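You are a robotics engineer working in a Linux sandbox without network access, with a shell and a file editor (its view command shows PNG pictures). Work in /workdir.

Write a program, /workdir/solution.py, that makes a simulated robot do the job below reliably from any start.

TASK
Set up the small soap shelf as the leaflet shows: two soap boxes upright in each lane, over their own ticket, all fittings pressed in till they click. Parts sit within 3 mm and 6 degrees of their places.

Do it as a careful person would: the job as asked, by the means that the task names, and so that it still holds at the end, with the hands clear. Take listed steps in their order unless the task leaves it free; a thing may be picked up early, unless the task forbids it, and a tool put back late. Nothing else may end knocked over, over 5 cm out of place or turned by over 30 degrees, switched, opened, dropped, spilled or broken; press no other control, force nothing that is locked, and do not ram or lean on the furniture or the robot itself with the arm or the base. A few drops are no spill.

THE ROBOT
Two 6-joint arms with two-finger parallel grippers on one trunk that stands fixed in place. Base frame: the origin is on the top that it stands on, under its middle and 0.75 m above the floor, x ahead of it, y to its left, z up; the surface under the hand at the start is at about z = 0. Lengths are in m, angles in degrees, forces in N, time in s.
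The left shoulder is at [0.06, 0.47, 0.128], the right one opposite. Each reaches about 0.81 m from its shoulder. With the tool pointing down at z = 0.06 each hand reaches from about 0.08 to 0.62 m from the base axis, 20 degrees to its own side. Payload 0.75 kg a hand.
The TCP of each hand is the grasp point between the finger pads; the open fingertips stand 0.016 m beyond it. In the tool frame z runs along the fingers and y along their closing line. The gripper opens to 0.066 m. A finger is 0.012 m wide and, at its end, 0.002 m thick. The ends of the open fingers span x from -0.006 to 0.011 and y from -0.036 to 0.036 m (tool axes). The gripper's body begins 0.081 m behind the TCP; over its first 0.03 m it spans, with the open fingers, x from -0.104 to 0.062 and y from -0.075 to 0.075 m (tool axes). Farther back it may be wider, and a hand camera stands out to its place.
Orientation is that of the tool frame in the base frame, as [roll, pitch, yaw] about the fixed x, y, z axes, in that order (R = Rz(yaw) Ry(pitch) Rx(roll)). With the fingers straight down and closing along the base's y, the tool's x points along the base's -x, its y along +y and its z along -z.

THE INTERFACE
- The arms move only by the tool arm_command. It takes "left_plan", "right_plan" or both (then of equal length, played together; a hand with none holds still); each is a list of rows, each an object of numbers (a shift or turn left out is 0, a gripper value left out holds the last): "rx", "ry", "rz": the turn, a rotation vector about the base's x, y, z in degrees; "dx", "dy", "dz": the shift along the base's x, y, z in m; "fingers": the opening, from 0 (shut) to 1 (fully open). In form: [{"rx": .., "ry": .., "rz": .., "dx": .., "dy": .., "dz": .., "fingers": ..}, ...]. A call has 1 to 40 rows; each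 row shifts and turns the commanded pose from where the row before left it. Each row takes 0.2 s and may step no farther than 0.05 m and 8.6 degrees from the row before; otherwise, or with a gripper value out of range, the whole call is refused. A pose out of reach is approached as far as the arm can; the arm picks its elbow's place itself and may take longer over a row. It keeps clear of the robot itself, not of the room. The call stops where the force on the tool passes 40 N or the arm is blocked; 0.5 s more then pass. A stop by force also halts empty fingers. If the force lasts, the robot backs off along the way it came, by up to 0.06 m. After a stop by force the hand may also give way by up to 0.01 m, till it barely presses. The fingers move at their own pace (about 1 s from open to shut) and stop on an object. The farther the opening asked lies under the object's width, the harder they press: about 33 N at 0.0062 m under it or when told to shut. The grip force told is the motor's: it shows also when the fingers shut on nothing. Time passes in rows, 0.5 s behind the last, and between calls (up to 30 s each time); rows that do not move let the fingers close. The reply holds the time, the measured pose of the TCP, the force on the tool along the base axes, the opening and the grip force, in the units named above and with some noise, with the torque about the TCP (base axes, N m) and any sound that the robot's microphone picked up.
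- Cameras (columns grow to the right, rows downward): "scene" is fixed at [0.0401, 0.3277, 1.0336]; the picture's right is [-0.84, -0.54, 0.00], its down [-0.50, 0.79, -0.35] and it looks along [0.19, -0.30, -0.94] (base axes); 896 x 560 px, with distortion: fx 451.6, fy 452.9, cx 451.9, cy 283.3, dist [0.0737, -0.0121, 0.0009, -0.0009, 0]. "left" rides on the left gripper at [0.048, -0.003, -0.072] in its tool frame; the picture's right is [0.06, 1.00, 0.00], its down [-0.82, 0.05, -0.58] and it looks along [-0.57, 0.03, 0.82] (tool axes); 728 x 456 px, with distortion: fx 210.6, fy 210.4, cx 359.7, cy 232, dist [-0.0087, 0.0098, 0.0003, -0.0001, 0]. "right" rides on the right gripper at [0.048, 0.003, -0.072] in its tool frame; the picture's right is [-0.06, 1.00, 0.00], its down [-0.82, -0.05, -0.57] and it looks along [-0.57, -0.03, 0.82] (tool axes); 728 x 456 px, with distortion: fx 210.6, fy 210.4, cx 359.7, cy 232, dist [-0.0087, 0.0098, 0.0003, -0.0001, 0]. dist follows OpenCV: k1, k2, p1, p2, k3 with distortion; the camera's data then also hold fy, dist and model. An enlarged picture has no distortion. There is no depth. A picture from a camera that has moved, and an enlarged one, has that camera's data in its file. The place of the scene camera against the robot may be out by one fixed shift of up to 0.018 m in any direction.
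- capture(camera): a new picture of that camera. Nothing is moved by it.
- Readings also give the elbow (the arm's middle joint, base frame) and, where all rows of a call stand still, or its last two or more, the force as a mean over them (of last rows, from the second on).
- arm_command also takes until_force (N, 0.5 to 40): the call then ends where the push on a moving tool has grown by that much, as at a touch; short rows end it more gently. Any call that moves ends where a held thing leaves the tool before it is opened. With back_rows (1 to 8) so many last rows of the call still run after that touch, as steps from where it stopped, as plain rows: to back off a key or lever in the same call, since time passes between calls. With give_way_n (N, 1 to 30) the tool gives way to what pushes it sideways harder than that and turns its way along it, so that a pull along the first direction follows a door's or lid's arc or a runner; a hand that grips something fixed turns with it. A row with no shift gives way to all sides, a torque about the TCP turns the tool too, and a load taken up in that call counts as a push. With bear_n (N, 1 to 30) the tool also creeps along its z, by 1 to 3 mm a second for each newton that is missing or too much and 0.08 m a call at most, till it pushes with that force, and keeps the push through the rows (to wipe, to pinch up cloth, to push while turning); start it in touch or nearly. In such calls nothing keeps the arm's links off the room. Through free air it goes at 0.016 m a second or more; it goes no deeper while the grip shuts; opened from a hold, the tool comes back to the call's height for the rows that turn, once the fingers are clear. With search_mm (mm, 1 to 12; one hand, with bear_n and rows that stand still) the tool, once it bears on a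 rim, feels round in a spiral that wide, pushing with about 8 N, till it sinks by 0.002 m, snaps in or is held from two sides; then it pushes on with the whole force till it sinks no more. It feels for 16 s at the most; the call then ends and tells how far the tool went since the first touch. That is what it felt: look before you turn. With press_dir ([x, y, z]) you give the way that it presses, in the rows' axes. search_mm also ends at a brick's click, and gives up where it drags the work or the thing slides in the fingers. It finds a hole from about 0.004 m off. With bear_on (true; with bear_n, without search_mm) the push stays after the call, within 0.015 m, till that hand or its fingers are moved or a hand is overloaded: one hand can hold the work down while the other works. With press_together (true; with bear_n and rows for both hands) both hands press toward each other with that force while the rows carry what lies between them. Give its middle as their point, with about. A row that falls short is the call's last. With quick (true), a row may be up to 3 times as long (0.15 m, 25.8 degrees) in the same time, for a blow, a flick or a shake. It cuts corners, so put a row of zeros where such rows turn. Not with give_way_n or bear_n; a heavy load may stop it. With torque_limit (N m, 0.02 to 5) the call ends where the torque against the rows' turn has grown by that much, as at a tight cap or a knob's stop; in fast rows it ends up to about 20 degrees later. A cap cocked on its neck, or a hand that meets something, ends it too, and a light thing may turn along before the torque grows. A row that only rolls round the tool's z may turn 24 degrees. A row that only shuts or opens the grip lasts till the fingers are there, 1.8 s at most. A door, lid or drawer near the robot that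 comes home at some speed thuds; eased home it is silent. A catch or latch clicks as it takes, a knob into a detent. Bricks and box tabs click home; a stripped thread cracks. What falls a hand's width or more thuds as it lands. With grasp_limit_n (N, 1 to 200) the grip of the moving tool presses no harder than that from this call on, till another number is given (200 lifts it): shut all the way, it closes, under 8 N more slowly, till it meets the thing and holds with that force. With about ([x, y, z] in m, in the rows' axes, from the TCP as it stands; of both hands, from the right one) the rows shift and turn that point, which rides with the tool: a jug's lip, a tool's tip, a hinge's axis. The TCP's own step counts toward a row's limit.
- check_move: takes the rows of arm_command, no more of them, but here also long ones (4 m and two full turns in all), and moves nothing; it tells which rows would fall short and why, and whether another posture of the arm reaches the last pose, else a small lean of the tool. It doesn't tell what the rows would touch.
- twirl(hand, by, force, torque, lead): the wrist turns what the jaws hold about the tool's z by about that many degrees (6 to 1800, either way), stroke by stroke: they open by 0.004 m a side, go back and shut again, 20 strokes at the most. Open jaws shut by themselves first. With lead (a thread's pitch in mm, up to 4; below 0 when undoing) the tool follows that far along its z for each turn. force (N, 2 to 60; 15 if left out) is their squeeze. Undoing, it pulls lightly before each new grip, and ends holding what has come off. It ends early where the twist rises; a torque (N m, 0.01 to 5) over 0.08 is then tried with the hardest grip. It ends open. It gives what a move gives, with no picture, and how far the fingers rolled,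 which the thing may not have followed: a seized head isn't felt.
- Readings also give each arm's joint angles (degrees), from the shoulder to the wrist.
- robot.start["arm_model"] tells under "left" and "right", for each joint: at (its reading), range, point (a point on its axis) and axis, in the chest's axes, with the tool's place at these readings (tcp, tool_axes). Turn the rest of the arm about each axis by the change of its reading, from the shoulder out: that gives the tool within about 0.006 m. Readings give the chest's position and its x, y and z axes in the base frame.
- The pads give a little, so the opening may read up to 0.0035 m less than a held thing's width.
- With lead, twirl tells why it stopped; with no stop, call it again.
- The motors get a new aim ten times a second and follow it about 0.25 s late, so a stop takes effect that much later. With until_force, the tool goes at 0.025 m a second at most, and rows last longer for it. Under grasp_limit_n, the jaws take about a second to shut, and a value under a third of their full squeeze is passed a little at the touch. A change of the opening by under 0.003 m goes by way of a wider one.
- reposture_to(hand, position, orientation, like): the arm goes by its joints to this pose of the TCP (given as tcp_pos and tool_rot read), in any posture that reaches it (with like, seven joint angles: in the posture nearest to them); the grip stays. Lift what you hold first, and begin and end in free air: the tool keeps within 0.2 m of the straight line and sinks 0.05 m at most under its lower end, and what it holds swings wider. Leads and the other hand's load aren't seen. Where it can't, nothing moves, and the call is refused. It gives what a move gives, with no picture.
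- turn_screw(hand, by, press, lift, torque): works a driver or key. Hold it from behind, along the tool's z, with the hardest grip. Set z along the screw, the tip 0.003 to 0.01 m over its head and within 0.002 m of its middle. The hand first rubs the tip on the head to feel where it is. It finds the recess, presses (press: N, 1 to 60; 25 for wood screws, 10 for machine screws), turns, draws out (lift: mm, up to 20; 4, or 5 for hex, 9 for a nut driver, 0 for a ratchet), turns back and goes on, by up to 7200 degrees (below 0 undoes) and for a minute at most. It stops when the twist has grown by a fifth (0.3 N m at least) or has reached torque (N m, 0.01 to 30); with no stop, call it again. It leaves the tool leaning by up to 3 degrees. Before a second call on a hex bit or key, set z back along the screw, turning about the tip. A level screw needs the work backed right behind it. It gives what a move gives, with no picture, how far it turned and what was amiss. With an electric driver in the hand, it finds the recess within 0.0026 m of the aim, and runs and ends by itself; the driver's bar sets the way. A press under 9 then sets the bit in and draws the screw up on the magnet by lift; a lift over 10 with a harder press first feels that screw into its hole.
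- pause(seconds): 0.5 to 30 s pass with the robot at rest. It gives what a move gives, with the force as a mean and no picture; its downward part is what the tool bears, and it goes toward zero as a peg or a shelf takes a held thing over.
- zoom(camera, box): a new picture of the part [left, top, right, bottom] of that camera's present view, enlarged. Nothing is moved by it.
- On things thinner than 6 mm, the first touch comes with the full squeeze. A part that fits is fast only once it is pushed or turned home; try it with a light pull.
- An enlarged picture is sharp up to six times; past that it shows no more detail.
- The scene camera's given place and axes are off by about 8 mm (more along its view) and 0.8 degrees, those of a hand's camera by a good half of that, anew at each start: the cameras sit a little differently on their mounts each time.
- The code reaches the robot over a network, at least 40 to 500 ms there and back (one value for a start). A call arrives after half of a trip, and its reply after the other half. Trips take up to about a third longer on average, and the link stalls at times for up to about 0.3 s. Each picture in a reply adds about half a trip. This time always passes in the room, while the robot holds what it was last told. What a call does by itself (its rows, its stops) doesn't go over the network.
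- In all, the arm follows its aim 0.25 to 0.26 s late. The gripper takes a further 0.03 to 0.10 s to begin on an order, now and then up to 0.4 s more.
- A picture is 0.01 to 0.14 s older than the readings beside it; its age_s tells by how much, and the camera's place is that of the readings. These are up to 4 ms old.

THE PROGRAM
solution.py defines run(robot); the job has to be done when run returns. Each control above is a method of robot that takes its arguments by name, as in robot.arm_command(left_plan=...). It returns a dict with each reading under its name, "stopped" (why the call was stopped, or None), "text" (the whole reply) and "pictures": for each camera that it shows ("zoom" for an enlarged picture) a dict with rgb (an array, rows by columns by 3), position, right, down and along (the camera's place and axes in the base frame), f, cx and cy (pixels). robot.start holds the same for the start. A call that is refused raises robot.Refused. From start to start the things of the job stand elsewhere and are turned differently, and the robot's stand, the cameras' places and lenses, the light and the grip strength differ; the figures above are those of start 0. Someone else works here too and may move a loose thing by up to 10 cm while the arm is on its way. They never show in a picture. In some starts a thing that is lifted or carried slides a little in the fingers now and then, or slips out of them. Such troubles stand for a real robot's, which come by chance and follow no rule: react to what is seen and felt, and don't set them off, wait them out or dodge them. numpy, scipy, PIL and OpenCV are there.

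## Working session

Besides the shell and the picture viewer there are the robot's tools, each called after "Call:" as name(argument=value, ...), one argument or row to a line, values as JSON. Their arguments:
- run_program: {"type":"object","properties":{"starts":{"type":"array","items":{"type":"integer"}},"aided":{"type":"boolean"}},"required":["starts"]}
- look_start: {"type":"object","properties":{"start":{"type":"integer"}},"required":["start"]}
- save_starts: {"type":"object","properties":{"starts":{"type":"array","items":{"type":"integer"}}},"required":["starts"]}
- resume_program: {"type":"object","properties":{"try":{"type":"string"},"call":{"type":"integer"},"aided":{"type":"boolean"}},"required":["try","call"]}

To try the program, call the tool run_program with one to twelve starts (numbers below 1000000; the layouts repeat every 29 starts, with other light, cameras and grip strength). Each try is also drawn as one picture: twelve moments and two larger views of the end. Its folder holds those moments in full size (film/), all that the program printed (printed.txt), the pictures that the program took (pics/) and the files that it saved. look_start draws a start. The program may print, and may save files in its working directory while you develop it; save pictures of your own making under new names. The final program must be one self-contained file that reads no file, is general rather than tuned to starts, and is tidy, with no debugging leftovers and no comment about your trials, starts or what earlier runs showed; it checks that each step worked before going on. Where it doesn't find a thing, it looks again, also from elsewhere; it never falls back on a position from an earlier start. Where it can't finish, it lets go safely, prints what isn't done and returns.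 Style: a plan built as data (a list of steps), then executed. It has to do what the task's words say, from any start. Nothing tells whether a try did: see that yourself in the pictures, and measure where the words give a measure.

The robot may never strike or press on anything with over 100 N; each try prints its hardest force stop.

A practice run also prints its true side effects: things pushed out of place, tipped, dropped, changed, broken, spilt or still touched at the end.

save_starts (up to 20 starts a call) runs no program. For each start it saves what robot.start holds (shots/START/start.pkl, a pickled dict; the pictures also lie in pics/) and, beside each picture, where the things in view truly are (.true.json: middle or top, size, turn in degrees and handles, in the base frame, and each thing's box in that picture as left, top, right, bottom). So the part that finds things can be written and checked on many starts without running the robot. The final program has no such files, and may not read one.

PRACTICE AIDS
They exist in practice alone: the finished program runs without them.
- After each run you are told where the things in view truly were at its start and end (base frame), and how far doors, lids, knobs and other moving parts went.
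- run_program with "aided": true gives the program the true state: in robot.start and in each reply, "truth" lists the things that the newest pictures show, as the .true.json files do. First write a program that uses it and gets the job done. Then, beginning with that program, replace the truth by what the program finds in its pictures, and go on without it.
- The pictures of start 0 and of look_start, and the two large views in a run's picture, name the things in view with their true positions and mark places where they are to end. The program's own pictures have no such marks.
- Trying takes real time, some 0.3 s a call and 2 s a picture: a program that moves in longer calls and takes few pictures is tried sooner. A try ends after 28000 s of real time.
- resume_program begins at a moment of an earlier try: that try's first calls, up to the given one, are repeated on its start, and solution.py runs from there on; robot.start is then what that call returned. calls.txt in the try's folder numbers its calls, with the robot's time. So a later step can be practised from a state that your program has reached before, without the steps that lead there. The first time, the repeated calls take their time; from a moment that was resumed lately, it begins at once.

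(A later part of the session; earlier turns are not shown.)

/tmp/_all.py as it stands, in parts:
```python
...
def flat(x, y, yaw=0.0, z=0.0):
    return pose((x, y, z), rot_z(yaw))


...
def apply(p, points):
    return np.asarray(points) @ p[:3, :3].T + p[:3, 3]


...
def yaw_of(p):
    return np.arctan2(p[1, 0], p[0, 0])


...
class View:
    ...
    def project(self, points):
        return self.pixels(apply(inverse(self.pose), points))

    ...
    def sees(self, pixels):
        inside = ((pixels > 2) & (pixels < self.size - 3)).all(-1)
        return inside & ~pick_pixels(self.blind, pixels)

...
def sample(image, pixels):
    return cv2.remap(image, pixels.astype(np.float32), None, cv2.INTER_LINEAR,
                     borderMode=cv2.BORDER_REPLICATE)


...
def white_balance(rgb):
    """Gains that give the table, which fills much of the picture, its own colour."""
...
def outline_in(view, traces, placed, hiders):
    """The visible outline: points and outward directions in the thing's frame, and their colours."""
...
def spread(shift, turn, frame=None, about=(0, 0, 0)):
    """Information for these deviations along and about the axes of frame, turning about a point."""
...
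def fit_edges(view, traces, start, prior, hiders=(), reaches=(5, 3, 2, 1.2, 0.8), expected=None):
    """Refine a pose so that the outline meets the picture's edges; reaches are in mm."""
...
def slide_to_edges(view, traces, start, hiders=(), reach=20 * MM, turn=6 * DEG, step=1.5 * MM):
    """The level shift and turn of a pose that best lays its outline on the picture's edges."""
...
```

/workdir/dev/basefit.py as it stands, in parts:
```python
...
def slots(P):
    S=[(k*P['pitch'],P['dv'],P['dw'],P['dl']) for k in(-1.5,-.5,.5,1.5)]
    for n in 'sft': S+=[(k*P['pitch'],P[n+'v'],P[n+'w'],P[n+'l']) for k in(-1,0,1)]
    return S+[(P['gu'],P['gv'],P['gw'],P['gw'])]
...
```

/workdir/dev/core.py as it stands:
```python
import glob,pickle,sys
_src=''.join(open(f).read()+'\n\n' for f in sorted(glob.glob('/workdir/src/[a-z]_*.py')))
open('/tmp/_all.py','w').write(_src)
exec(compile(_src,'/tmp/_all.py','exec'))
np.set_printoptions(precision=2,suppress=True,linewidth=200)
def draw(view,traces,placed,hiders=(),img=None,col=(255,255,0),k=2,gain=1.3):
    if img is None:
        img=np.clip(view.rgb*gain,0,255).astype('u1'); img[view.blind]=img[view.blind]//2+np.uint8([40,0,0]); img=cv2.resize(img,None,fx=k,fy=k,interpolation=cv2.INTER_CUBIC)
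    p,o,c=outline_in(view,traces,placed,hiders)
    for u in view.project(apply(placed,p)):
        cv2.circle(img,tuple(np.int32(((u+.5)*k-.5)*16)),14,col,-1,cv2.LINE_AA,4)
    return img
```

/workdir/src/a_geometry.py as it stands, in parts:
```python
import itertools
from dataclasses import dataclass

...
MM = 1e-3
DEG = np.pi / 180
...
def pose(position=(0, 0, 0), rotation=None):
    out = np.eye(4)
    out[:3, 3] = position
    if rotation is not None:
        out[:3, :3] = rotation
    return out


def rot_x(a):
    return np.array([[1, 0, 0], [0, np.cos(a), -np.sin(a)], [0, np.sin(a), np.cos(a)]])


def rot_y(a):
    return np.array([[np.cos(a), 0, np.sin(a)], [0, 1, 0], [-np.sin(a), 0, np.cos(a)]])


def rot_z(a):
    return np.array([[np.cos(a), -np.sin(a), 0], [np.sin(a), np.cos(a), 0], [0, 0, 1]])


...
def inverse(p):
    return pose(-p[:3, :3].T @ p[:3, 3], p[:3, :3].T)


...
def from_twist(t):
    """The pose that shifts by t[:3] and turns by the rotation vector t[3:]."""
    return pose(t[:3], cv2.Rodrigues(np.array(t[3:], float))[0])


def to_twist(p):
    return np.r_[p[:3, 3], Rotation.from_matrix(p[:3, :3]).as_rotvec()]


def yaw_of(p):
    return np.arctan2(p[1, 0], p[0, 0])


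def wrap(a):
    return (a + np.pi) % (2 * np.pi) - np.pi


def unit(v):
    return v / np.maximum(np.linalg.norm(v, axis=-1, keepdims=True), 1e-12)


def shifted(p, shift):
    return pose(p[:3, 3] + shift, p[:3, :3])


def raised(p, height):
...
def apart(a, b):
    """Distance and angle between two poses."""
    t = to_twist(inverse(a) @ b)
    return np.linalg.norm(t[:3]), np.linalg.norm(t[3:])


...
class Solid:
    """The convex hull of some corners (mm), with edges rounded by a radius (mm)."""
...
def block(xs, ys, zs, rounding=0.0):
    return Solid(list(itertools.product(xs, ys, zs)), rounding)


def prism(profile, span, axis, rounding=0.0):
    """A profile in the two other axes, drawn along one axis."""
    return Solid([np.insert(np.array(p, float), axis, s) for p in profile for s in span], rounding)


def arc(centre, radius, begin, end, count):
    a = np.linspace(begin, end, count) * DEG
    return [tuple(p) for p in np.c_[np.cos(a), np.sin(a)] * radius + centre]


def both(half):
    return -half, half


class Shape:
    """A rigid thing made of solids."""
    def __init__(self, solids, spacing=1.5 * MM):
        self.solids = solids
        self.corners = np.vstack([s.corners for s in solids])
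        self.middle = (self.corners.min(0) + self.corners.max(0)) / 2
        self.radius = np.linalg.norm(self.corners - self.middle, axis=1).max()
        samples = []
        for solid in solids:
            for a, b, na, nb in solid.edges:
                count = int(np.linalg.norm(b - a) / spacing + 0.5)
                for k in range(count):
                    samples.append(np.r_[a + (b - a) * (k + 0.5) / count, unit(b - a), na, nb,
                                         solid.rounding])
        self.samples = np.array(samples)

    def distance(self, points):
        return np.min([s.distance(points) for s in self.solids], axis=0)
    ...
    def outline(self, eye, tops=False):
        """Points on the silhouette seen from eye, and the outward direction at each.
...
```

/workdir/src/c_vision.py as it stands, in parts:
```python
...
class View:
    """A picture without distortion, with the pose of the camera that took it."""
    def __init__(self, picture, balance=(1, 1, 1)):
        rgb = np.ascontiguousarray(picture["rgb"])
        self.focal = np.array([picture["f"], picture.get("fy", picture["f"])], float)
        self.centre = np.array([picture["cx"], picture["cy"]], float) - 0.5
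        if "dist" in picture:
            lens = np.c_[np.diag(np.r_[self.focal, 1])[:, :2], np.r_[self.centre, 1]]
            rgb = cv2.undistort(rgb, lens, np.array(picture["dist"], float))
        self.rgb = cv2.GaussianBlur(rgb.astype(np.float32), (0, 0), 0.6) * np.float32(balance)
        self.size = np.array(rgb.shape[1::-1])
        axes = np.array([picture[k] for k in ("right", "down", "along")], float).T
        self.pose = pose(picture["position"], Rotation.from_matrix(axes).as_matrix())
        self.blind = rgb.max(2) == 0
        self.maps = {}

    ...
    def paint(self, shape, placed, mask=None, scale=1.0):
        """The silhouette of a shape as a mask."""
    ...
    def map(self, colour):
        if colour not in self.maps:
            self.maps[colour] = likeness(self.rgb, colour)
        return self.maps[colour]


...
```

View /workdir/dev/m.png

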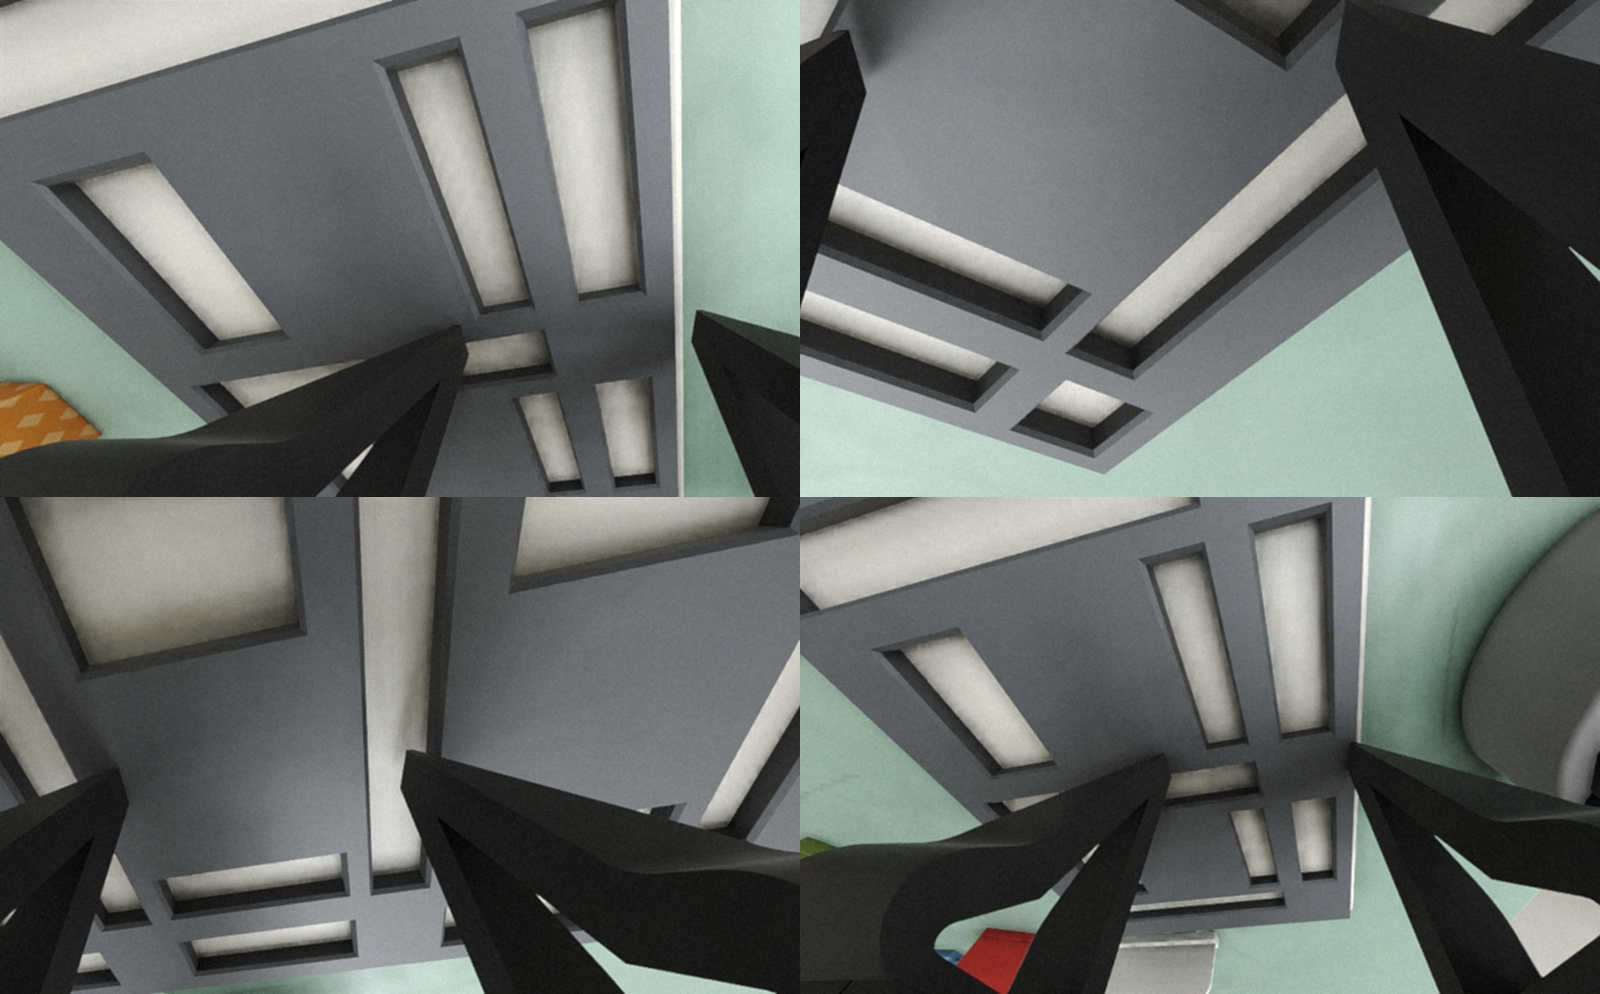

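```bash
cd /workdir/src; cat > b_parts.py <<'E'
# ---------------------------------------------------------------- the kit (mm)
# Each part has its origin under its middle and its front toward -y; so has the base.

@dataclass(frozen=True)
class Grip:
    axis: int               # of the part, along which the fingers close
    tips: tuple             # where the middle between the fingertips goes
    width: float            # of the part there
    opening: float          # of the fingers on the way in
    cost: float = 0.0


@dataclass(frozen=True, eq=False)
class Kind:
    name: str
    colour: str
    count: int
    shape: Shape
    grips: list
    two_faced: bool         # whether it is the same after half a turn

    def traces(self, eye):
        return [(*self.shape.outline(eye), self.colour)]


ROUND = 0.6
LANES = {"lavender": -84, "olive": 0, "orange": 84}
DIVIDER = Kind(
    "divider", "white", 4,
    Shape([block(both(7), both(58), (0, 7), ROUND),
           prism([(-58, 6), (58, 6)] + arc((48, 36), 10, 0, 90, 4) + arc((-48, 36), 10, 90, 180, 4),
                 both(1.5), 0, ROUND)]),
    [Grip(0, (0, y, 18), 3, 22, abs(y) / 30) for y in (0, -15, 15, -30, 30)], True)
FENCE = Kind(
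    "front fence", "blue", 3,
    Shape([block(both(26), both(7), (0, 7), ROUND), block(both(34), both(1.5), (7, 27), ROUND)]),
    [Grip(1, (x, 0, 11), 3, 22, abs(x) / 15) for x in (0, -12, 12)], True)
STOP = Kind(
    "back stop", "red", 3,
    Shape([block(both(22), both(14), (0, 7), ROUND), block(both(22), (-14, -11), (6, 56), ROUND),
           prism([(-12, 6), (14, 6), (14, 40), (-12, 53)], both(2), 0, ROUND)]),
    [Grip(0, (0, 7, 27), 4, 20), Grip(0, (0, 10, 29), 4, 20, 0.5)], False)
FLAG = Kind(
    "flag", "yellow", 1,
    Shape([block(both(10), both(10), (0, 18), ROUND), block(both(3.9), both(3), (17, 64), ROUND),
           prism(arc((0, 83), 22, 0, 340, 18), both(1.5), 1)]),
    [Grip(1, (0, 0, 36), 6, 24)], True)
BOXES = {colour: Kind(
    colour + " box", colour, 2, Shape([block(both(38), both(15), (0, 52))]),
    [Grip(1, (x, 0, 32), 30, 46, abs(x) / 12) for x in (0, -12, 12)], True) for colour in LANES}
TICKETS = {colour: Kind(
    colour + " ticket", colour, 1,
    Shape([prism([(-8, 0), (8, 0), (8, 31), (3, 31), (-8, 9)], both(27), 0, ROUND)]),
    [Grip(0, (0, 1, 12), 54, 66)], False) for colour in LANES}
KINDS = [*BOXES.values(), DIVIDER, FLAG, STOP, FENCE, *TICKETS.values()]

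FLOOR, DECK, CHAMFER = 13, 21, 2.5
PLATE = Shape([block(both(152), both(82), (FLOOR, DECK))], spacing=4 * MM)
BASE = Shape([block(both(156), both(86), (0, FLOOR)), *PLATE.solids], spacing=4 * MM)
SLOTS = ([(u, 14, 15, 117) for u in (-126, -42, 42, 126)] + [(134, -65, 21, 21)]
         + [(u, *slot) for u in LANES.values()
            for slot in ((44.4, 45, 29), (-36, 53, 15), (-64.7, 55, 16.2))])


def slot_outline(slot, eye):
    """The border of what an eye sees of a slot's light floor."""
    middle, half, eye = np.array(slot[:2]), np.array(slot[2:]) / 2, eye / MM
    sides = {}
    for axis, sign in itertools.product((0, 1), (-1, 1)):
        edges = [(middle[axis] + sign * (half[axis] + more), z)
                 for more, z in ((0, FLOOR), (0, DECK - CHAMFER), (CHAMFER, DECK))]
        shade = [eye[axis] + (at - eye[axis]) * (eye[2] - FLOOR) / (eye[2] - z) for at, z in edges]
        inner = int(np.argmin(np.array(shade) * sign))
        sides[axis, sign] = (*edges[inner], shade[inner])
    spans = [(sides[axis, -1][2], sides[axis, 1][2]) for axis in (0, 1)]
    if min(high - low for low, high in spans) < 4:
        return np.zeros((0, 3)), np.zeros((0, 3))
    points, outs = [], []
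    for (axis, sign), (at, z, _) in sides.items():
        low, high = spans[1 - axis]
        run = np.linspace(low + 2, high - 2, int((high - low) / 3.5) + 1)
        point = np.full((len(run), 3), float(z))
        point[:, axis] = at
        point[:, 1 - axis] = eye[1 - axis] + (run - eye[1 - axis]) * (eye[2] - z) / (eye[2] - FLOOR)
        out = unit(np.cross(np.eye(3)[1 - axis], eye - point))
        points.append(point * MM)
        outs.append(out * np.sign(out[:, axis:axis + 1] * sign))
    return np.vstack(points), np.vstack(outs)


def base_traces(slots):
    """The outlines of the base's dark plate and of these empty slots."""
    def traces(eye):
        point, out = PLATE.outline(eye)
        return [(point, -out, "bright")] + [(*slot_outline(slot, eye), "bright") for slot in slots]
    return traces
E
cat > d_arm.py <<'E'
# ---------------------------------------------------------------- an arm

class Trouble(Exception):
    """Something did not go as it should; the step is tried again."""


SHOULDER = np.array([0.06, 0.47, 0.128])
UPPER_ARM, FOREARM, HAND = np.array([0.05955, 0, 0.3]), 0.3, 0.1997
TOOL_AXES = rot_y(np.pi / 2)
LOWEST = np.array([-25, -45, 30, -100, 15, -168]) * DEG
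HIGHEST = np.array([140, 66, 165, 100, 120, 168]) * DEG
FRICTION = np.array([0.15, 1.15, 0.35, 0.2, 0.25, 0.2]) * DEG     # how far each joint trails
STIFFNESS = np.array([43, 265, 227, 10, 37, 10])                  # N m per radian
FULL_OPENING, FINGERTIP = 66, 16                                  # mm
PARKED = np.array([12, -8, 84, 0, 104, 0]) * DEG
BODY = [block(both(26), both(76), (-116, -81)), block((26, 64), both(12), (-98, -70)),
        block((-104, -26), both(32), (-150, -81)), block(both(38), both(38), (-235, -116))]


def finger(opening, side, grow=0.0):
    sections = ((FINGERTIP + grow, -6, 6, 2), (-34, -23.5, 20, 24), (-56, -32, 31, 29),
                (-81, -22, 18, 29))
    return Solid([(x, side * (opening / 2 + y), z) for z, back, front, thick in sections
                  for x in (back - grow, front + grow) for y in (-grow, thick + grow)])


@functools.lru_cache(None)
def fingers(opening, grow=0.0):
    return Shape([finger(opening, side, grow) for side in (-1, 1)], spacing=4 * MM)


@functools.lru_cache(None)
def gripper(opening):
    return Shape(fingers(opening).solids + BODY, spacing=5 * MM)


def pointing_down(yaw, tilt=0.0, lean=0.0):
    """Tool axes with the camera facing yaw, and the fingers tilted that way and leant aside."""
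    return rot_z(yaw) @ rot_y(-tilt) @ rot_x(lean) @ np.diag([-1.0, 1, -1])


class Arm:
    """Joint angles here are true ones: the readings plus the offsets that calibration finds."""

    def __init__(self, robot, side):
        self.robot, self.side = robot, side
        self.sign = 1 if side == "right" else -1
        self.shoulder = SHOULDER * [1, -self.sign, 1]
        self.given_mount = pose(rotation=rot_z(0.06 * self.sign)) @ pose(
            (0.0476, 0, -0.0723), rot_z(np.pi / 2) @ rot_x(-35.1 * DEG))
        self.mount, self.offsets = self.given_mount, np.zeros(6)
        self.gains = None
        self.slack = np.zeros(6)
        self.note(robot.start)
        self.aim = self.read + self.lag(self.read, self.slack)

    # kinematics

    def forward(self, q):
        turn = rot_z(self.sign * q[0]) @ rot_y(q[1])
        elbow = self.shoulder + turn @ UPPER_ARM
        turn = turn @ rot_y(q[2] - np.pi / 2)
        wrist = elbow + turn[:, 0] * FOREARM
        turn = turn @ rot_x(self.sign * q[3]) @ rot_y(q[4]) @ rot_x(self.sign * q[5])
        return pose(wrist + turn[:, 0] * HAND, turn @ TOOL_AXES)

    def backward(self, tool):
        axes = tool[:3, :3] @ TOOL_AXES.T
        x, y, z = tool[:3, 3] - axes[:, 0] * HAND - self.shoulder
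        upper, bend = math.hypot(*UPPER_ARM[::2]), math.atan2(*UPPER_ARM[::2])
        far = min(max(math.sqrt(x * x + y * y + z * z), 0.02), upper + FOREARM - 1e-9)
        shoulder = (math.atan2(math.hypot(x, y), z) - bend
                    - math.acos((upper ** 2 + far ** 2 - FOREARM ** 2) / (2 * upper * far)))
        elbow = bend + math.acos((far ** 2 - upper ** 2 - FOREARM ** 2) / (2 * upper * FOREARM))
        waist = math.atan2(y, x)
        m = (rot_z(waist) @ rot_y(shoulder + elbow - np.pi / 2)).T @ axes
        return np.array([self.sign * waist, shoulder, elbow, self.sign * math.atan2(m[1, 0], -m[2, 0]),
                         math.acos(min(m[0, 0], 1)), self.sign * math.atan2(m[0, 1], m[0, 2])])

    def spare(self, q):
        """How far a posture is from the nearest joint limit; below zero beyond it."""
        read = q - self.offsets
        return min((read - LOWEST).min(), (HIGHEST - read).min())

    def posture(self, tool):
        q = self.backward(tool)
        if self.spare(q) < -5 * DEG:
            raise Trouble(f"out of the {self.side} arm's reach")
        return q

    def jacobian(self, q):
        here = self.forward(q)
        moved = [self.forward(q + step) for step in np.eye(6) * 1e-5]
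        return np.array([np.r_[m[:3, 3] - here[:3, 3], turn_between(here, m)] for m in moved]).T / 1e-5

    # readings

    def note(self, reply):
        self.reply = reply
        turn = Rotation.from_euler("xyz", reply[self.side + "_tool_rot"], degrees=True)
        self.read = self.backward(pose(reply[self.side + "_tcp_pos"], turn.as_matrix()))
        self.force = np.array(reply[self.side + "_force"])
        self.opening = reply[self.side + "_gripper_width"] / MM

    @property
    def joints(self):
        return self.read + self.offsets

    @property
    def tool(self):
        return self.forward(self.joints)

    def look(self, box=None):
        """A picture from the hand's camera, or of this part of its view, enlarged."""
        if box is None:
            picture = self.robot.capture(camera=self.side)["pictures"][self.side]
        else:
            picture = self.robot.zoom(camera=self.side, box=box)["pictures"]["zoom"]
        view = View(picture, np.ones(3) if self.gains is None else self.gains)
        view.read = self.read = self.backward(view.pose @ inverse(self.given_mount))
        view.arm, view.opening = self, self.opening
        self.locate(view)
        return view

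    def locate(self, view):
        """Give a picture its true pose, and blind it where the fingers are."""
        view.tool = self.forward(view.read + self.offsets)
        view.pose = view.tool @ self.mount
        grow = 5.0 if self.mount is self.given_mount else 1.5
        view.blind = view.empty | (view.paint(fingers(round(view.opening), grow), view.tool) > 0)

    # moves

    def lag(self, q, slack):
        """How far the motors must aim beyond a posture, for friction and the arm's weight."""
        lever = UPPER_ARM[2] * math.sin(q[1] + 0.2) + FOREARM * math.sin(q[1] + q[2])
        return FRICTION * slack - np.array([0, 3.0 * lever, 0, 0, 0, 0]) * DEG

    def rows(self, aims, pace):
        rows, last = [], self.forward(self.aim)
        for begin, end in zip([self.aim] + aims, aims):
            for count in itertools.count(max(1, int(np.abs(end - begin).max() / (12 * DEG)))):
                poses = [last] + [self.forward(begin + (end - begin) * (k + 1) / count)
                                  for k in range(count)]
                steps = np.array([np.r_[b[:3, 3] - a[:3, 3], turn_between(a, b) / DEG]
                                  for a, b in zip(poses, poses[1:])])
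                if (np.linalg.norm(steps[:, :3], axis=1).max() <= pace
                        and np.linalg.norm(steps[:, 3:], axis=1).max() <= 8.4):
                    break
            rows += [dict(zip(("dx", "dy", "dz", "rx", "ry", "rz"), map(float, s))) for s in steps]
            last = poses[-1]
        return rows

    def command(self, rows, **options):
        """Play rows; tell what was heard."""
        heard = ""
        for first in range(0, len(rows), 40):
            plan = {self.side + "_plan": rows[first:first + 40]}
            self.note(self.robot.arm_command(**plan, **options))
            heard += self.reply["text"]
            if self.reply["stopped"]:
                self.aim, self.slack = self.read, -self.lag(self.read, 0) / FRICTION
                break
        return heard

    def go(self, path, opening=None, pace=0.04):
        """Move through some postures in free air."""
        at, slack, aims = self.read, self.slack, []
        for q in path:
            step = q - self.offsets - at
            moves = np.abs(step) > 0.08 * DEG
            at, slack = at + step * moves, np.where(moves, np.sign(step), slack)
            aims.append(at + self.lag(at, slack))
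        rows = self.rows(aims, pace)
        if opening is not None:
            rows[0]["fingers"] = opening / FULL_OPENING
        self.command(rows)
        if self.reply["stopped"]:
            raise Trouble(f"the {self.side} arm stopped: {self.reply['stopped']}")
        self.slack = slack
        self.aim = self.read + self.lag(self.read, slack)

    def line(self, *goals, start=None):
        """The postures along straight lines through some tool poses."""
        path, last = [], self.tool if start is None else start
        for goal in goals:
            count = int(apart(last, goal)[0] / 0.02) + 1
            path += [self.posture(between(last, goal, (k + 1) / count)) for k in range(count)]
            last = goal
        return path

    def settle(self, goal, within=1.0 * MM, tries=3):
        """Correct the hand's place until it reads as the goal."""
        for _ in range(tries):
            shift, turn = apart(self.tool, goal)
            if shift < within and turn < within / MM * 0.7 * DEG:
                break
            self.go([self.posture(goal)], pace=0.025)

    def set_fingers(self, opening, **options):
        return self.command([{"fingers": opening / FULL_OPENING}], **options)
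E
python - <<'E'
s=open('a_geometry.py').read()
s=s.replace("import itertools\n","import functools\nimport itertools\nimport math\n")
s=s.replace('''def to_twist(p):
    return np.r_[p[:3, 3], Rotation.from_matrix(p[:3, :3]).as_rotvec()]
''','''def to_twist(p):
    return np.concatenate([p[:3, 3], rotation_vector(p[:3, :3])])


def rotation_vector(r):
    axis = np.array([r[2, 1] - r[1, 2], r[0, 2] - r[2, 0], r[1, 0] - r[0, 1]]) / 2
    sine, cosine = math.sqrt(axis @ axis), (r[0, 0] + r[1, 1] + r[2, 2] - 1) / 2
    if cosine < -0.9:
        return Rotation.from_matrix(r).as_rotvec()
    return axis * math.atan2(sine, cosine) / max(sine, 1e-15)


def turn_between(a, b):
    """The rotation vector, in the common frame, that turns pose a into pose b."""
    return rotation_vector(b[:3, :3] @ a[:3, :3].T)


def between(a, b, share):
    return a @ from_twist(to_twist(inverse(a) @ b) * share)
''')
s=s.replace('''        self.samples = np.array(samples)
''','''        self.samples = np.array(samples)
        self.points = np.vstack([self.corners, self.samples[:, :3]])
''')
open('a_geometry.py','w').write(s)
s=open('c_vision.py').read()
s=s.replace("self.blind = rgb.max(2) == 0","self.blind = self.empty = rgb.max(2) == 0")
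open('c_vision.py','w').write(s)
E
cd ../dev; cat > t2.py <<'E'
from core import *
import kin
class R: start=pickle.load(open('../shots/7/start.pkl','rb'))
for h in('left','right'):
    a=Arm(R,h); print(a.read/DEG, to_twist(inverse(a.tool@a.mount)@View(R.start['pictures'][h]).pose)*[1e3,1e3,1e3,57,57,57]); print(a.forward(PARKED))
print(len(gripper(22).points))
E
python t2.py
```

```text
[52.05 17.9  68.27 -0.04 94.68 52.04] [-0.07  0.22 -0.01 -0.04 -0.11  0.04]
[[-0.98  0.21 -0.    0.36]
 [ 0.21  0.98  0.    0.41]
 [ 0.    0.   -1.    0.31]
 [ 0.    0.    0.    1.  ]]
[51.39 14.12 73.63  0.   92.89 51.38] [ 0.34  0.15  0.47  0.04 -0.04 -0.04]
[[-0.98 -0.21 -0.    0.36]
 [-0.21  0.98 -0.   -0.41]
 [ 0.    0.   -1.    0.31]
 [ 0.    0.    0.    1.  ]]
1080
```

```bash
cd /workdir/dev; cat > t2.py <<'E'
from core import *
class R: start=pickle.load(open('../shots/7/start.pkl','rb'))
SWEEP = [(75, .42, 15, 0), (50, .40, 15, 0), (27, .42, 15, -20), (3, .44, 15, 20), (0, .40, 0, -90), (10, .31, 0, 0), (35, .42, 0, -90), (50, .31, 0, 0),
         (90, .34, 0, 0), (80, .40, 0, 100), (95, .34, 0, 165), (60, .33, 0, 165), (20, .33, 0, 165)]
X,Y=np.meshgrid(np.arange(.8,-.1,-.004),np.arange(.7,-.7,-.004),indexing='ij'); P=np.stack([X,Y,X*0+.02],-1)
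C=np.zeros(X.shape)
for h in('left','right'):
    a=Arm(R,h); v=View(R.start['pictures'][h]); v.opening=66
    for w,r,t,ro in SWEEP:
        az=rot_z(a.sign*w*DEG)
        T=pose(a.shoulder*[1,1,0]+az@[r,0,.23],az@rot_y(-t*DEG)@pointing_down(a.sign*ro*DEG))
        v.read=a.backward(T); a.locate(v)
        if h=='left': print(v.read/DEG,T[:3,3],apply(T,gripper(66).corners).min(0),apply(T,gripper(66).corners).max(0))
        c=apply(inverse(v.pose),P)
        C+=v.sees(v.project(P))&(c[...,2]>0)&(np.linalg.norm(c,axis=-1)<0.46)
im=cv2.applyColorMap(np.uint8(np.clip(C,0,8)*31),cv2.COLORMAP_JET); im=cv2.resize(im,None,fx=3,fy=3,interpolation=0)
for s in range(20):
    import json
    for t in json.load(open(f'../shots/{s}/pics/000_scene.true.json'))['things']:
        cv2.circle(im,(int((.7-t['centre'][1])/.004*3),int((.8-t['centre'][0])/.004*3)),3,(0,0,0),-1)
cv2.imwrite('m.png',im)
E
python t2.py
```

```text
[75.    1.68 88.93  0.   74.38  0.  ] [0.17 0.06 0.23] [ 0.08 -0.02  0.21] [0.24 0.17 0.47]
[50.   -2.12 93.48 -0.   73.64  0.  ] [0.32 0.16 0.23] [0.22 0.08 0.21] [0.39 0.26 0.47]
[27.    1.68 88.93  0.   74.38 20.  ] [0.43 0.28 0.23] [0.34 0.21 0.21] [0.52 0.37 0.47]
[  3.     5.56  84.05  -0.    75.4  -20.  ] [0.5  0.45 0.23] [0.39 0.37 0.21] [0.58 0.53 0.47]
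[-0.    7.91 79.65  0.   92.44 90.  ] [0.46 0.47 0.23] [0.38 0.41 0.21] [0.54 0.57 0.47]
[ 10.    -9.35 100.11   0.    89.24   0.  ] [0.37 0.42 0.23] [0.3  0.34 0.21] [0.47 0.5  0.47]
[35.   12.02 74.03  0.   93.95 90.  ] [0.4  0.23 0.23] [0.33 0.16 0.21] [0.49 0.33 0.47]
[ 50.    -9.35 100.11   0.    89.24   0.  ] [0.26 0.23 0.23] [0.18 0.13 0.21] [0.35 0.3  0.47]
[90.   -3.71 94.   -0.   89.71  0.  ] [0.06 0.13 0.23] [-0.02  0.03  0.21] [0.14 0.19 0.47]
[  80.      7.91   79.65   -0.     92.44 -100.  ] [0.13 0.08 0.23] [0.03 0.   0.21] [0.19 0.15 0.47]
[  95.     -3.71   94.     -0.     89.71 -165.  ] [0.03 0.13 0.23] [-0.05  0.07  0.21] [0.11 0.24 0.47]
[  60.     -5.6    96.11   -0.     89.49 -165.  ] [0.23 0.18 0.23] [0.13 0.11 0.21] [0.3  0.28 0.47]
[  20.     -5.6    96.11   -0.     89.49 -165.  ] [0.37 0.36 0.23] [0.26 0.28 0.21] [0.43 0.44 0.47]
```

View /workdir/dev/m.png

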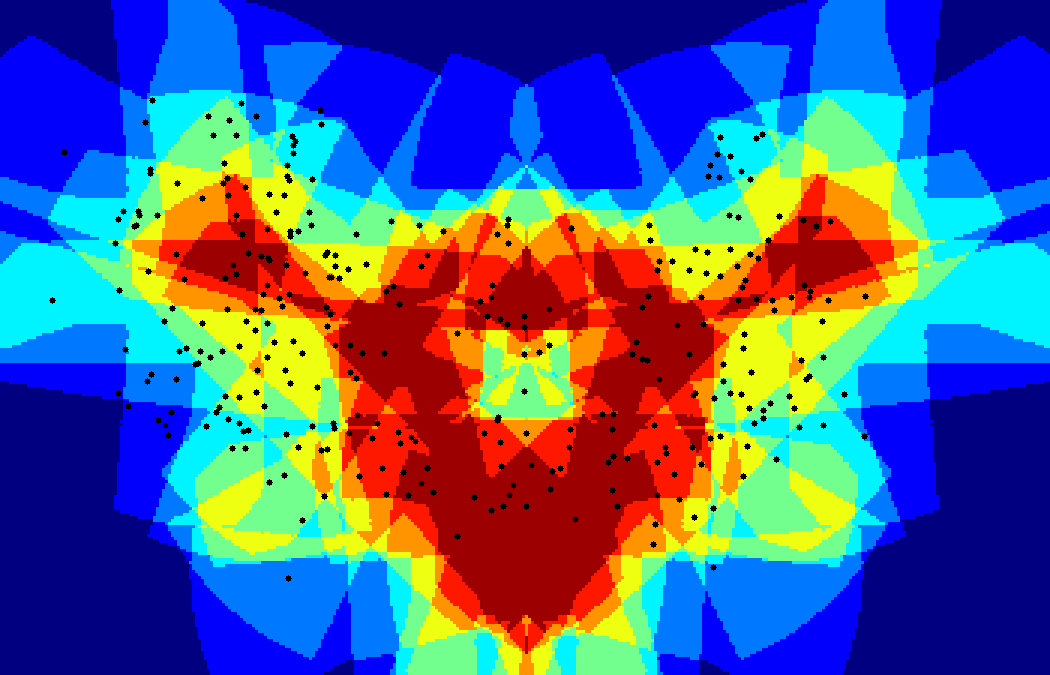

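```bash
cd /workdir/src; cat > e_base.py <<'E'
# ---------------------------------------------------------------- the base, and calibration by it

def locate_base(view, guess, reach, slots=SLOTS, hiders=()):
    """Fit the base in one picture, starting from a guess that may be off by reach."""
    traces = base_traces(slots)
    if reach > 4 * MM:
        guess = slide_to_edges(view, traces, guess, hiders, reach, min(reach * 4, 8 * DEG),
                               max(reach / 12, 1.5 * MM))
    reaches = (8, 6, 4, 3, 2, 1.2, 0.8) if reach > 15 * MM else (3, 2, 1.2, 0.8)
    eye = apply(inverse(guess), view.pose[:3, 3])
    return fit_edges(view, traces, guess, spread(reach / 2, reach * 2, about=eye), hiders, reaches)


def search_base(views):
    """The empty base's pose, by matching its pattern to the pictures as seen from above."""
    cell = 4 * MM
    grid = np.stack(np.meshgrid(np.arange(-0.12, 0.76, cell), np.arange(-0.6, 0.6, cell), [DECK * MM],
                                indexing="ij"), -1)[:, :, 0]
    u, v = np.abs(np.mgrid[-47:48, -47:48] * cell / MM)
    pattern = np.float32((u < 164) & (v < 94)) - 2 * ((u < 152) & (v < 82))
    u, v = np.mgrid[-47:48, -47:48] * cell / MM
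    for middle_u, middle_v, wide, long in SLOTS:
        pattern[(abs(u - middle_u) < wide / 2) & (abs(v - middle_v) < long / 2)] = 1.5
    pattern = np.float32(pattern - pattern.sum() / np.count_nonzero(pattern) * (pattern != 0))
    turned = {yaw: cv2.warpAffine(pattern, cv2.getRotationMatrix2D((47, 47), yaw, 1), (95, 95))
              for yaw in range(0, 360, 5)}
    matches = []
    for view in views:
        pixels = view.project(grid)
        level = sample(view.map("bright"), pixels)
        seen = view.sees(pixels) & (np.linalg.norm(grid - view.pose[:3, 3], axis=-1) < 0.5)
        around = cv2.blur(level * seen, (15, 15)) / (cv2.blur(np.float32(seen), (15, 15)) + 1e-3)
        relief = np.float32(np.clip((level - around) * 4, -1, 1) * seen)
        scores = {yaw: cv2.filter2D(relief, -1, kernel) for yaw, kernel in turned.items()}
        yaw = max(scores, key=lambda angle: scores[angle].max())
        x, y, _ = grid.reshape(-1, 3)[scores[yaw].argmax()]
        matches.append((scores[yaw].max(), view, flat(x, y, yaw * DEG)))
    fits = [locate_base(view, guess @ flat(0, 0, turn), 24 * MM)
            for _, view, guess in sorted(matches, key=lambda m: -m[0])[:3] for turn in (0, np.pi)]
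    best = max(fits, key=lambda fit: fit.count * fit.support ** 3)
    if best.support < 0.7:
        raise Trouble("the base is not to be seen")
    return flat(*best.pose[:2, 3], yaw_of(best.pose))


def calibrate(arms, base, sightings):
    """Set the arms' joint offsets and camera mounts so that all sightings of the base agree.

    A sighting is a picture with the base's pose in its camera and a weight. Returns the base's
    pose and each sighting's miss, in standard deviations."""
    scale = np.r_[np.tile([3 * DEG] * 6 + [3 * MM] * 3 + [0.5 * DEG] * 3, 2), 0.1, 0.1, 0.5]

    def misses(values):
        values = values * scale
        for arm, own in zip(arms, values[:24].reshape(2, 12)):
            arm.offsets, arm.mount = own[:6], arm.given_mount @ from_twist(own[6:])
        placed = base @ flat(*values[24:])
        return np.array([weight @ to_twist(inverse(
            view.arm.forward(view.read + view.arm.offsets) @ view.arm.mount @ seen) @ placed)
            for view, seen, weight in sightings]), placed

    def residuals(values):
        miss = misses(values)[0]
        return np.r_[(miss / (1 + (miss ** 2).sum(1, keepdims=True) / 30) ** 0.25).ravel(), values]

    miss, placed = misses(least_squares(residuals, np.zeros(27), max_nfev=25).x)
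    return placed, np.linalg.norm(miss, axis=1)


def sighting(view, fit):
    eye = apply(inverse(fit.pose), view.pose[:3, 3])
    doubt = (np.linalg.inv(fit.weight / 4 + spread(0.1, 1.0))
             + np.linalg.inv(spread(0.7 * MM, 0.15 * DEG, about=eye)))
    return view, inverse(view.pose) @ fit.pose, np.linalg.cholesky(np.linalg.inv(doubt)).T
E
cat > ../dev/survey0.py <<'E'
from core import *
SWEEP = [(75,.38,5,0),(42,.45,20,0),(22,.50,20,0),(3,.52,20,0),(12,.50,0,-90),(5,.38,5,-90),(8,.28,0,-90),(15,.36,10,0),(45,.31,0,0),(88,.31,0,0),(90,.32,0,165),(55,.33,0,165),(15,.35,0,165)]
def sweep_posture(a,w,r,t,ro):
    az=rot_z(a.sign*w*DEG)
    return a.backward(pose(a.shoulder*[1,1,0]+az@[r,0,.23],az@rot_y(-t*DEG)@pointing_down(a.sign*ro*DEG)))
def viewpoints(arm,target,distances):
    for yaw,tilt,lean,side,far in itertools.product(range(0,360,20),(-20,0,20),(-15,0,15),(-.6,0,.6),distances):
        turn=pointing_down(yaw*DEG,tilt*DEG,lean*DEG)
        sight=arm.mount[:3,3]+arm.mount[:3,:3]@unit(np.array([side,-.55,1]))*far
        tool=pose(target-turn@sight,turn); q=arm.backward(tool)
        if arm.spare(q)>5*DEG: yield q,tool
def safe(arm,q,tool):
    c=apply(tool,gripper(66).corners)
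    return c[:,2].min()>0.14 and c[:,0].max()<0.54 and np.hypot(c[:,0],c[:,1]).min()>0.09 and q[1]>-10*DEG and abs(c[:,1]).max()<0.55
def diverse(qs,have,n):
    qs=np.array(qs); out=[]; have=list(have); w=np.array([2,2,2,2,2,.6])
    for _ in range(n):
        d=np.min([np.linalg.norm((qs-h)*w,axis=1) for h in have],0); k=d.argmax(); out.append(qs[k]); have.append(qs[k])
    return sorted(out,key=lambda q:q[5])
def survey(robot):
    import time
    arms=[Arm(robot,s) for s in('left','right')]; views=[]
    for a in arms:
        a.gains=white_balance(robot.start['pictures'][a.side]['rgb']); a.go([PARKED])
    for a in arms:
        for p in SWEEP:
            a.go([sweep_posture(a,*p)]); views.append(a.look())
        a.go([PARKED])
    t=time.process_time()
    base=search_base(views); print('base',base[:2,3],yaw_of(base)/DEG,time.process_time()-t)
    S=[]
    def add(v,reach):
        nonlocal base
        v.arm.locate(v)
        if len(outline_in(v,base_traces(SLOTS),base,())[0])<300 or np.linalg.norm(v.pose[:3,3]-base[:3,3])>0.42: return
        f=locate_base(v,base,reach)
        print(v.arm.side,round(f.support,2),f.count,np.array(apart(f.pose,base))/[MM,DEG])
        if f.support>0.7:
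            S.append(sighting(v,f)); base,miss=calibrate(arms,base,S)
    for a in arms:
        n=lambda:sum(s[0].arm is a for s in S)
        for v in sorted([v for v in views if v.arm is a],key=lambda v:np.linalg.norm(v.pose[:3,3]-base[:3,3])): add(v,36*MM if n()<4 else 20*MM)
        qs=[q for q,T in viewpoints(a,base[:3,3],(.24,.3)) if safe(a,q,T)]; print(len(qs))
        for q in diverse(qs,[s[0].read for s in S if s[0].arm is a] or [PARKED],6):
            a.go([q]); views.append(a.look()); add(views[-1],36*MM if n()<4 else 20*MM)
        a.go([PARKED])
    base,miss=calibrate(arms,base,S)
    print('miss',miss); print('base',base[:2,3]*1000,yaw_of(base)/DEG,'cpu',time.process_time()-t)
    for a in arms: print(a.side,a.offsets/DEG,to_twist(inverse(a.given_mount)@a.mount)/[MM,MM,MM,DEG,DEG,DEG])
    for v in views: v.arm.locate(v)
    return arms,base,views
E
cat > ../solution.py <<'E'
import sys; sys.path.insert(0,'/workdir/dev')
from survey0 import *
import io,contextlib
def run(robot):
    with open('log.txt','w') as f, contextlib.redirect_stdout(f):
        arms,base,views=survey(robot)
    print(open('log.txt').read()[-420:])
    pickle.dump((base,[(a.offsets,a.mount,a.gains) for a in arms]),open('cal.pkl','wb'))
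E
cd ../dev; cat > t2.py <<'E'
from survey0 import *
import time,json
for s in range(20):
    class R: start=pickle.load(open(f'../shots/{s}/start.pkl','rb'))
    views=[]
    for h in('left','right'):
        a=Arm(R,h); v=View(R.start['pictures'][h]); v.opening=66; v.read=a.read; v.arm=a; a.locate(v); views.append(v)
    t=time.time()
    b=json.load(open(f'../shots/{s}/pics/000_scene.true.json'))['things'][0]
    try: B=search_base(views); print(s,B[:2,3]*1000,yaw_of(B)/DEG,b['centre'],b['yaw'],round(time.time()-t,1))
    except Trouble as e: print(s,e,b['centre'])
E
python t2.py
```

```text
0 [325.84  -6.85] -89.57014629504752 [0.33, -0.019, 0.011] -90.0 1.1
1 [398.9   36.63] -85.55861437751625 [0.374, 0.033, 0.011] -90.0 1.1
2 [248.01  38.72] -158.50025588145772 [0.24, 0.037, 0.011] -160.0 1.0
3 [371.89  44.44] -92.748639133384 [0.378, 0.05, 0.011] -90.0 1.0
4 [417.43  59.28] -88.45197928497599 [0.398, 0.059, 0.011] -88.0 1.1
5 [382.53  56.63] -92.15497543281245 [0.378, 0.05, 0.011] -90.0 1.0
6 [415.61  39.96] -90.60846810298568 [0.403, 0.045, 0.011] -90.0 1.1
7 the base is not to be seen [0.179, -0.008, 0.011]
8 [331.53 -23.04] -89.26935798615581 [0.34, -0.032, 0.011] -86.0 1.0
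9 [396.44 164.22] -89.36869114779213 [0.394, 0.167, 0.011] -88.0 1.0
10 [326.05  15.35] -89.01898049803829 [0.328, 0.0, 0.011] -90.0 1.0
11 [378.26  49.05] -90.18609532297481 [0.378, 0.05, 0.011] -90.0 1.0
12 [370.98 102.84] -95.461988559487 [0.355, 0.09, 0.011] -95.0 1.0
13 [372.31  -2.75] -92.1286881751362 [0.364, 0.001, 0.011] -89.0 1.0
14 [382.2  -12.37] -92.79396428340526 [0.378, 0.0, 0.011] -90.0 1.0
15 [281.88 -10.89] -88.08959364625748 [0.278, 0.0, 0.011] -90.0 1.0
16 [369.17  31.34] -84.44238528742581 [0.368, 0.023, 0.011] -88.0 1.0
17 [424.46  39.89] -91.2939762060364 [0.42, 0.043, 0.011] -90.0 1.0
18 [318.9  -24.45] -87.24265090887822 [0.328, 0.0, 0.011] -90.0 0.9
19 [369.7  -8. ] -88.25956605789328 [0.378, 0.0, 0.011] -90.0 1.0
```

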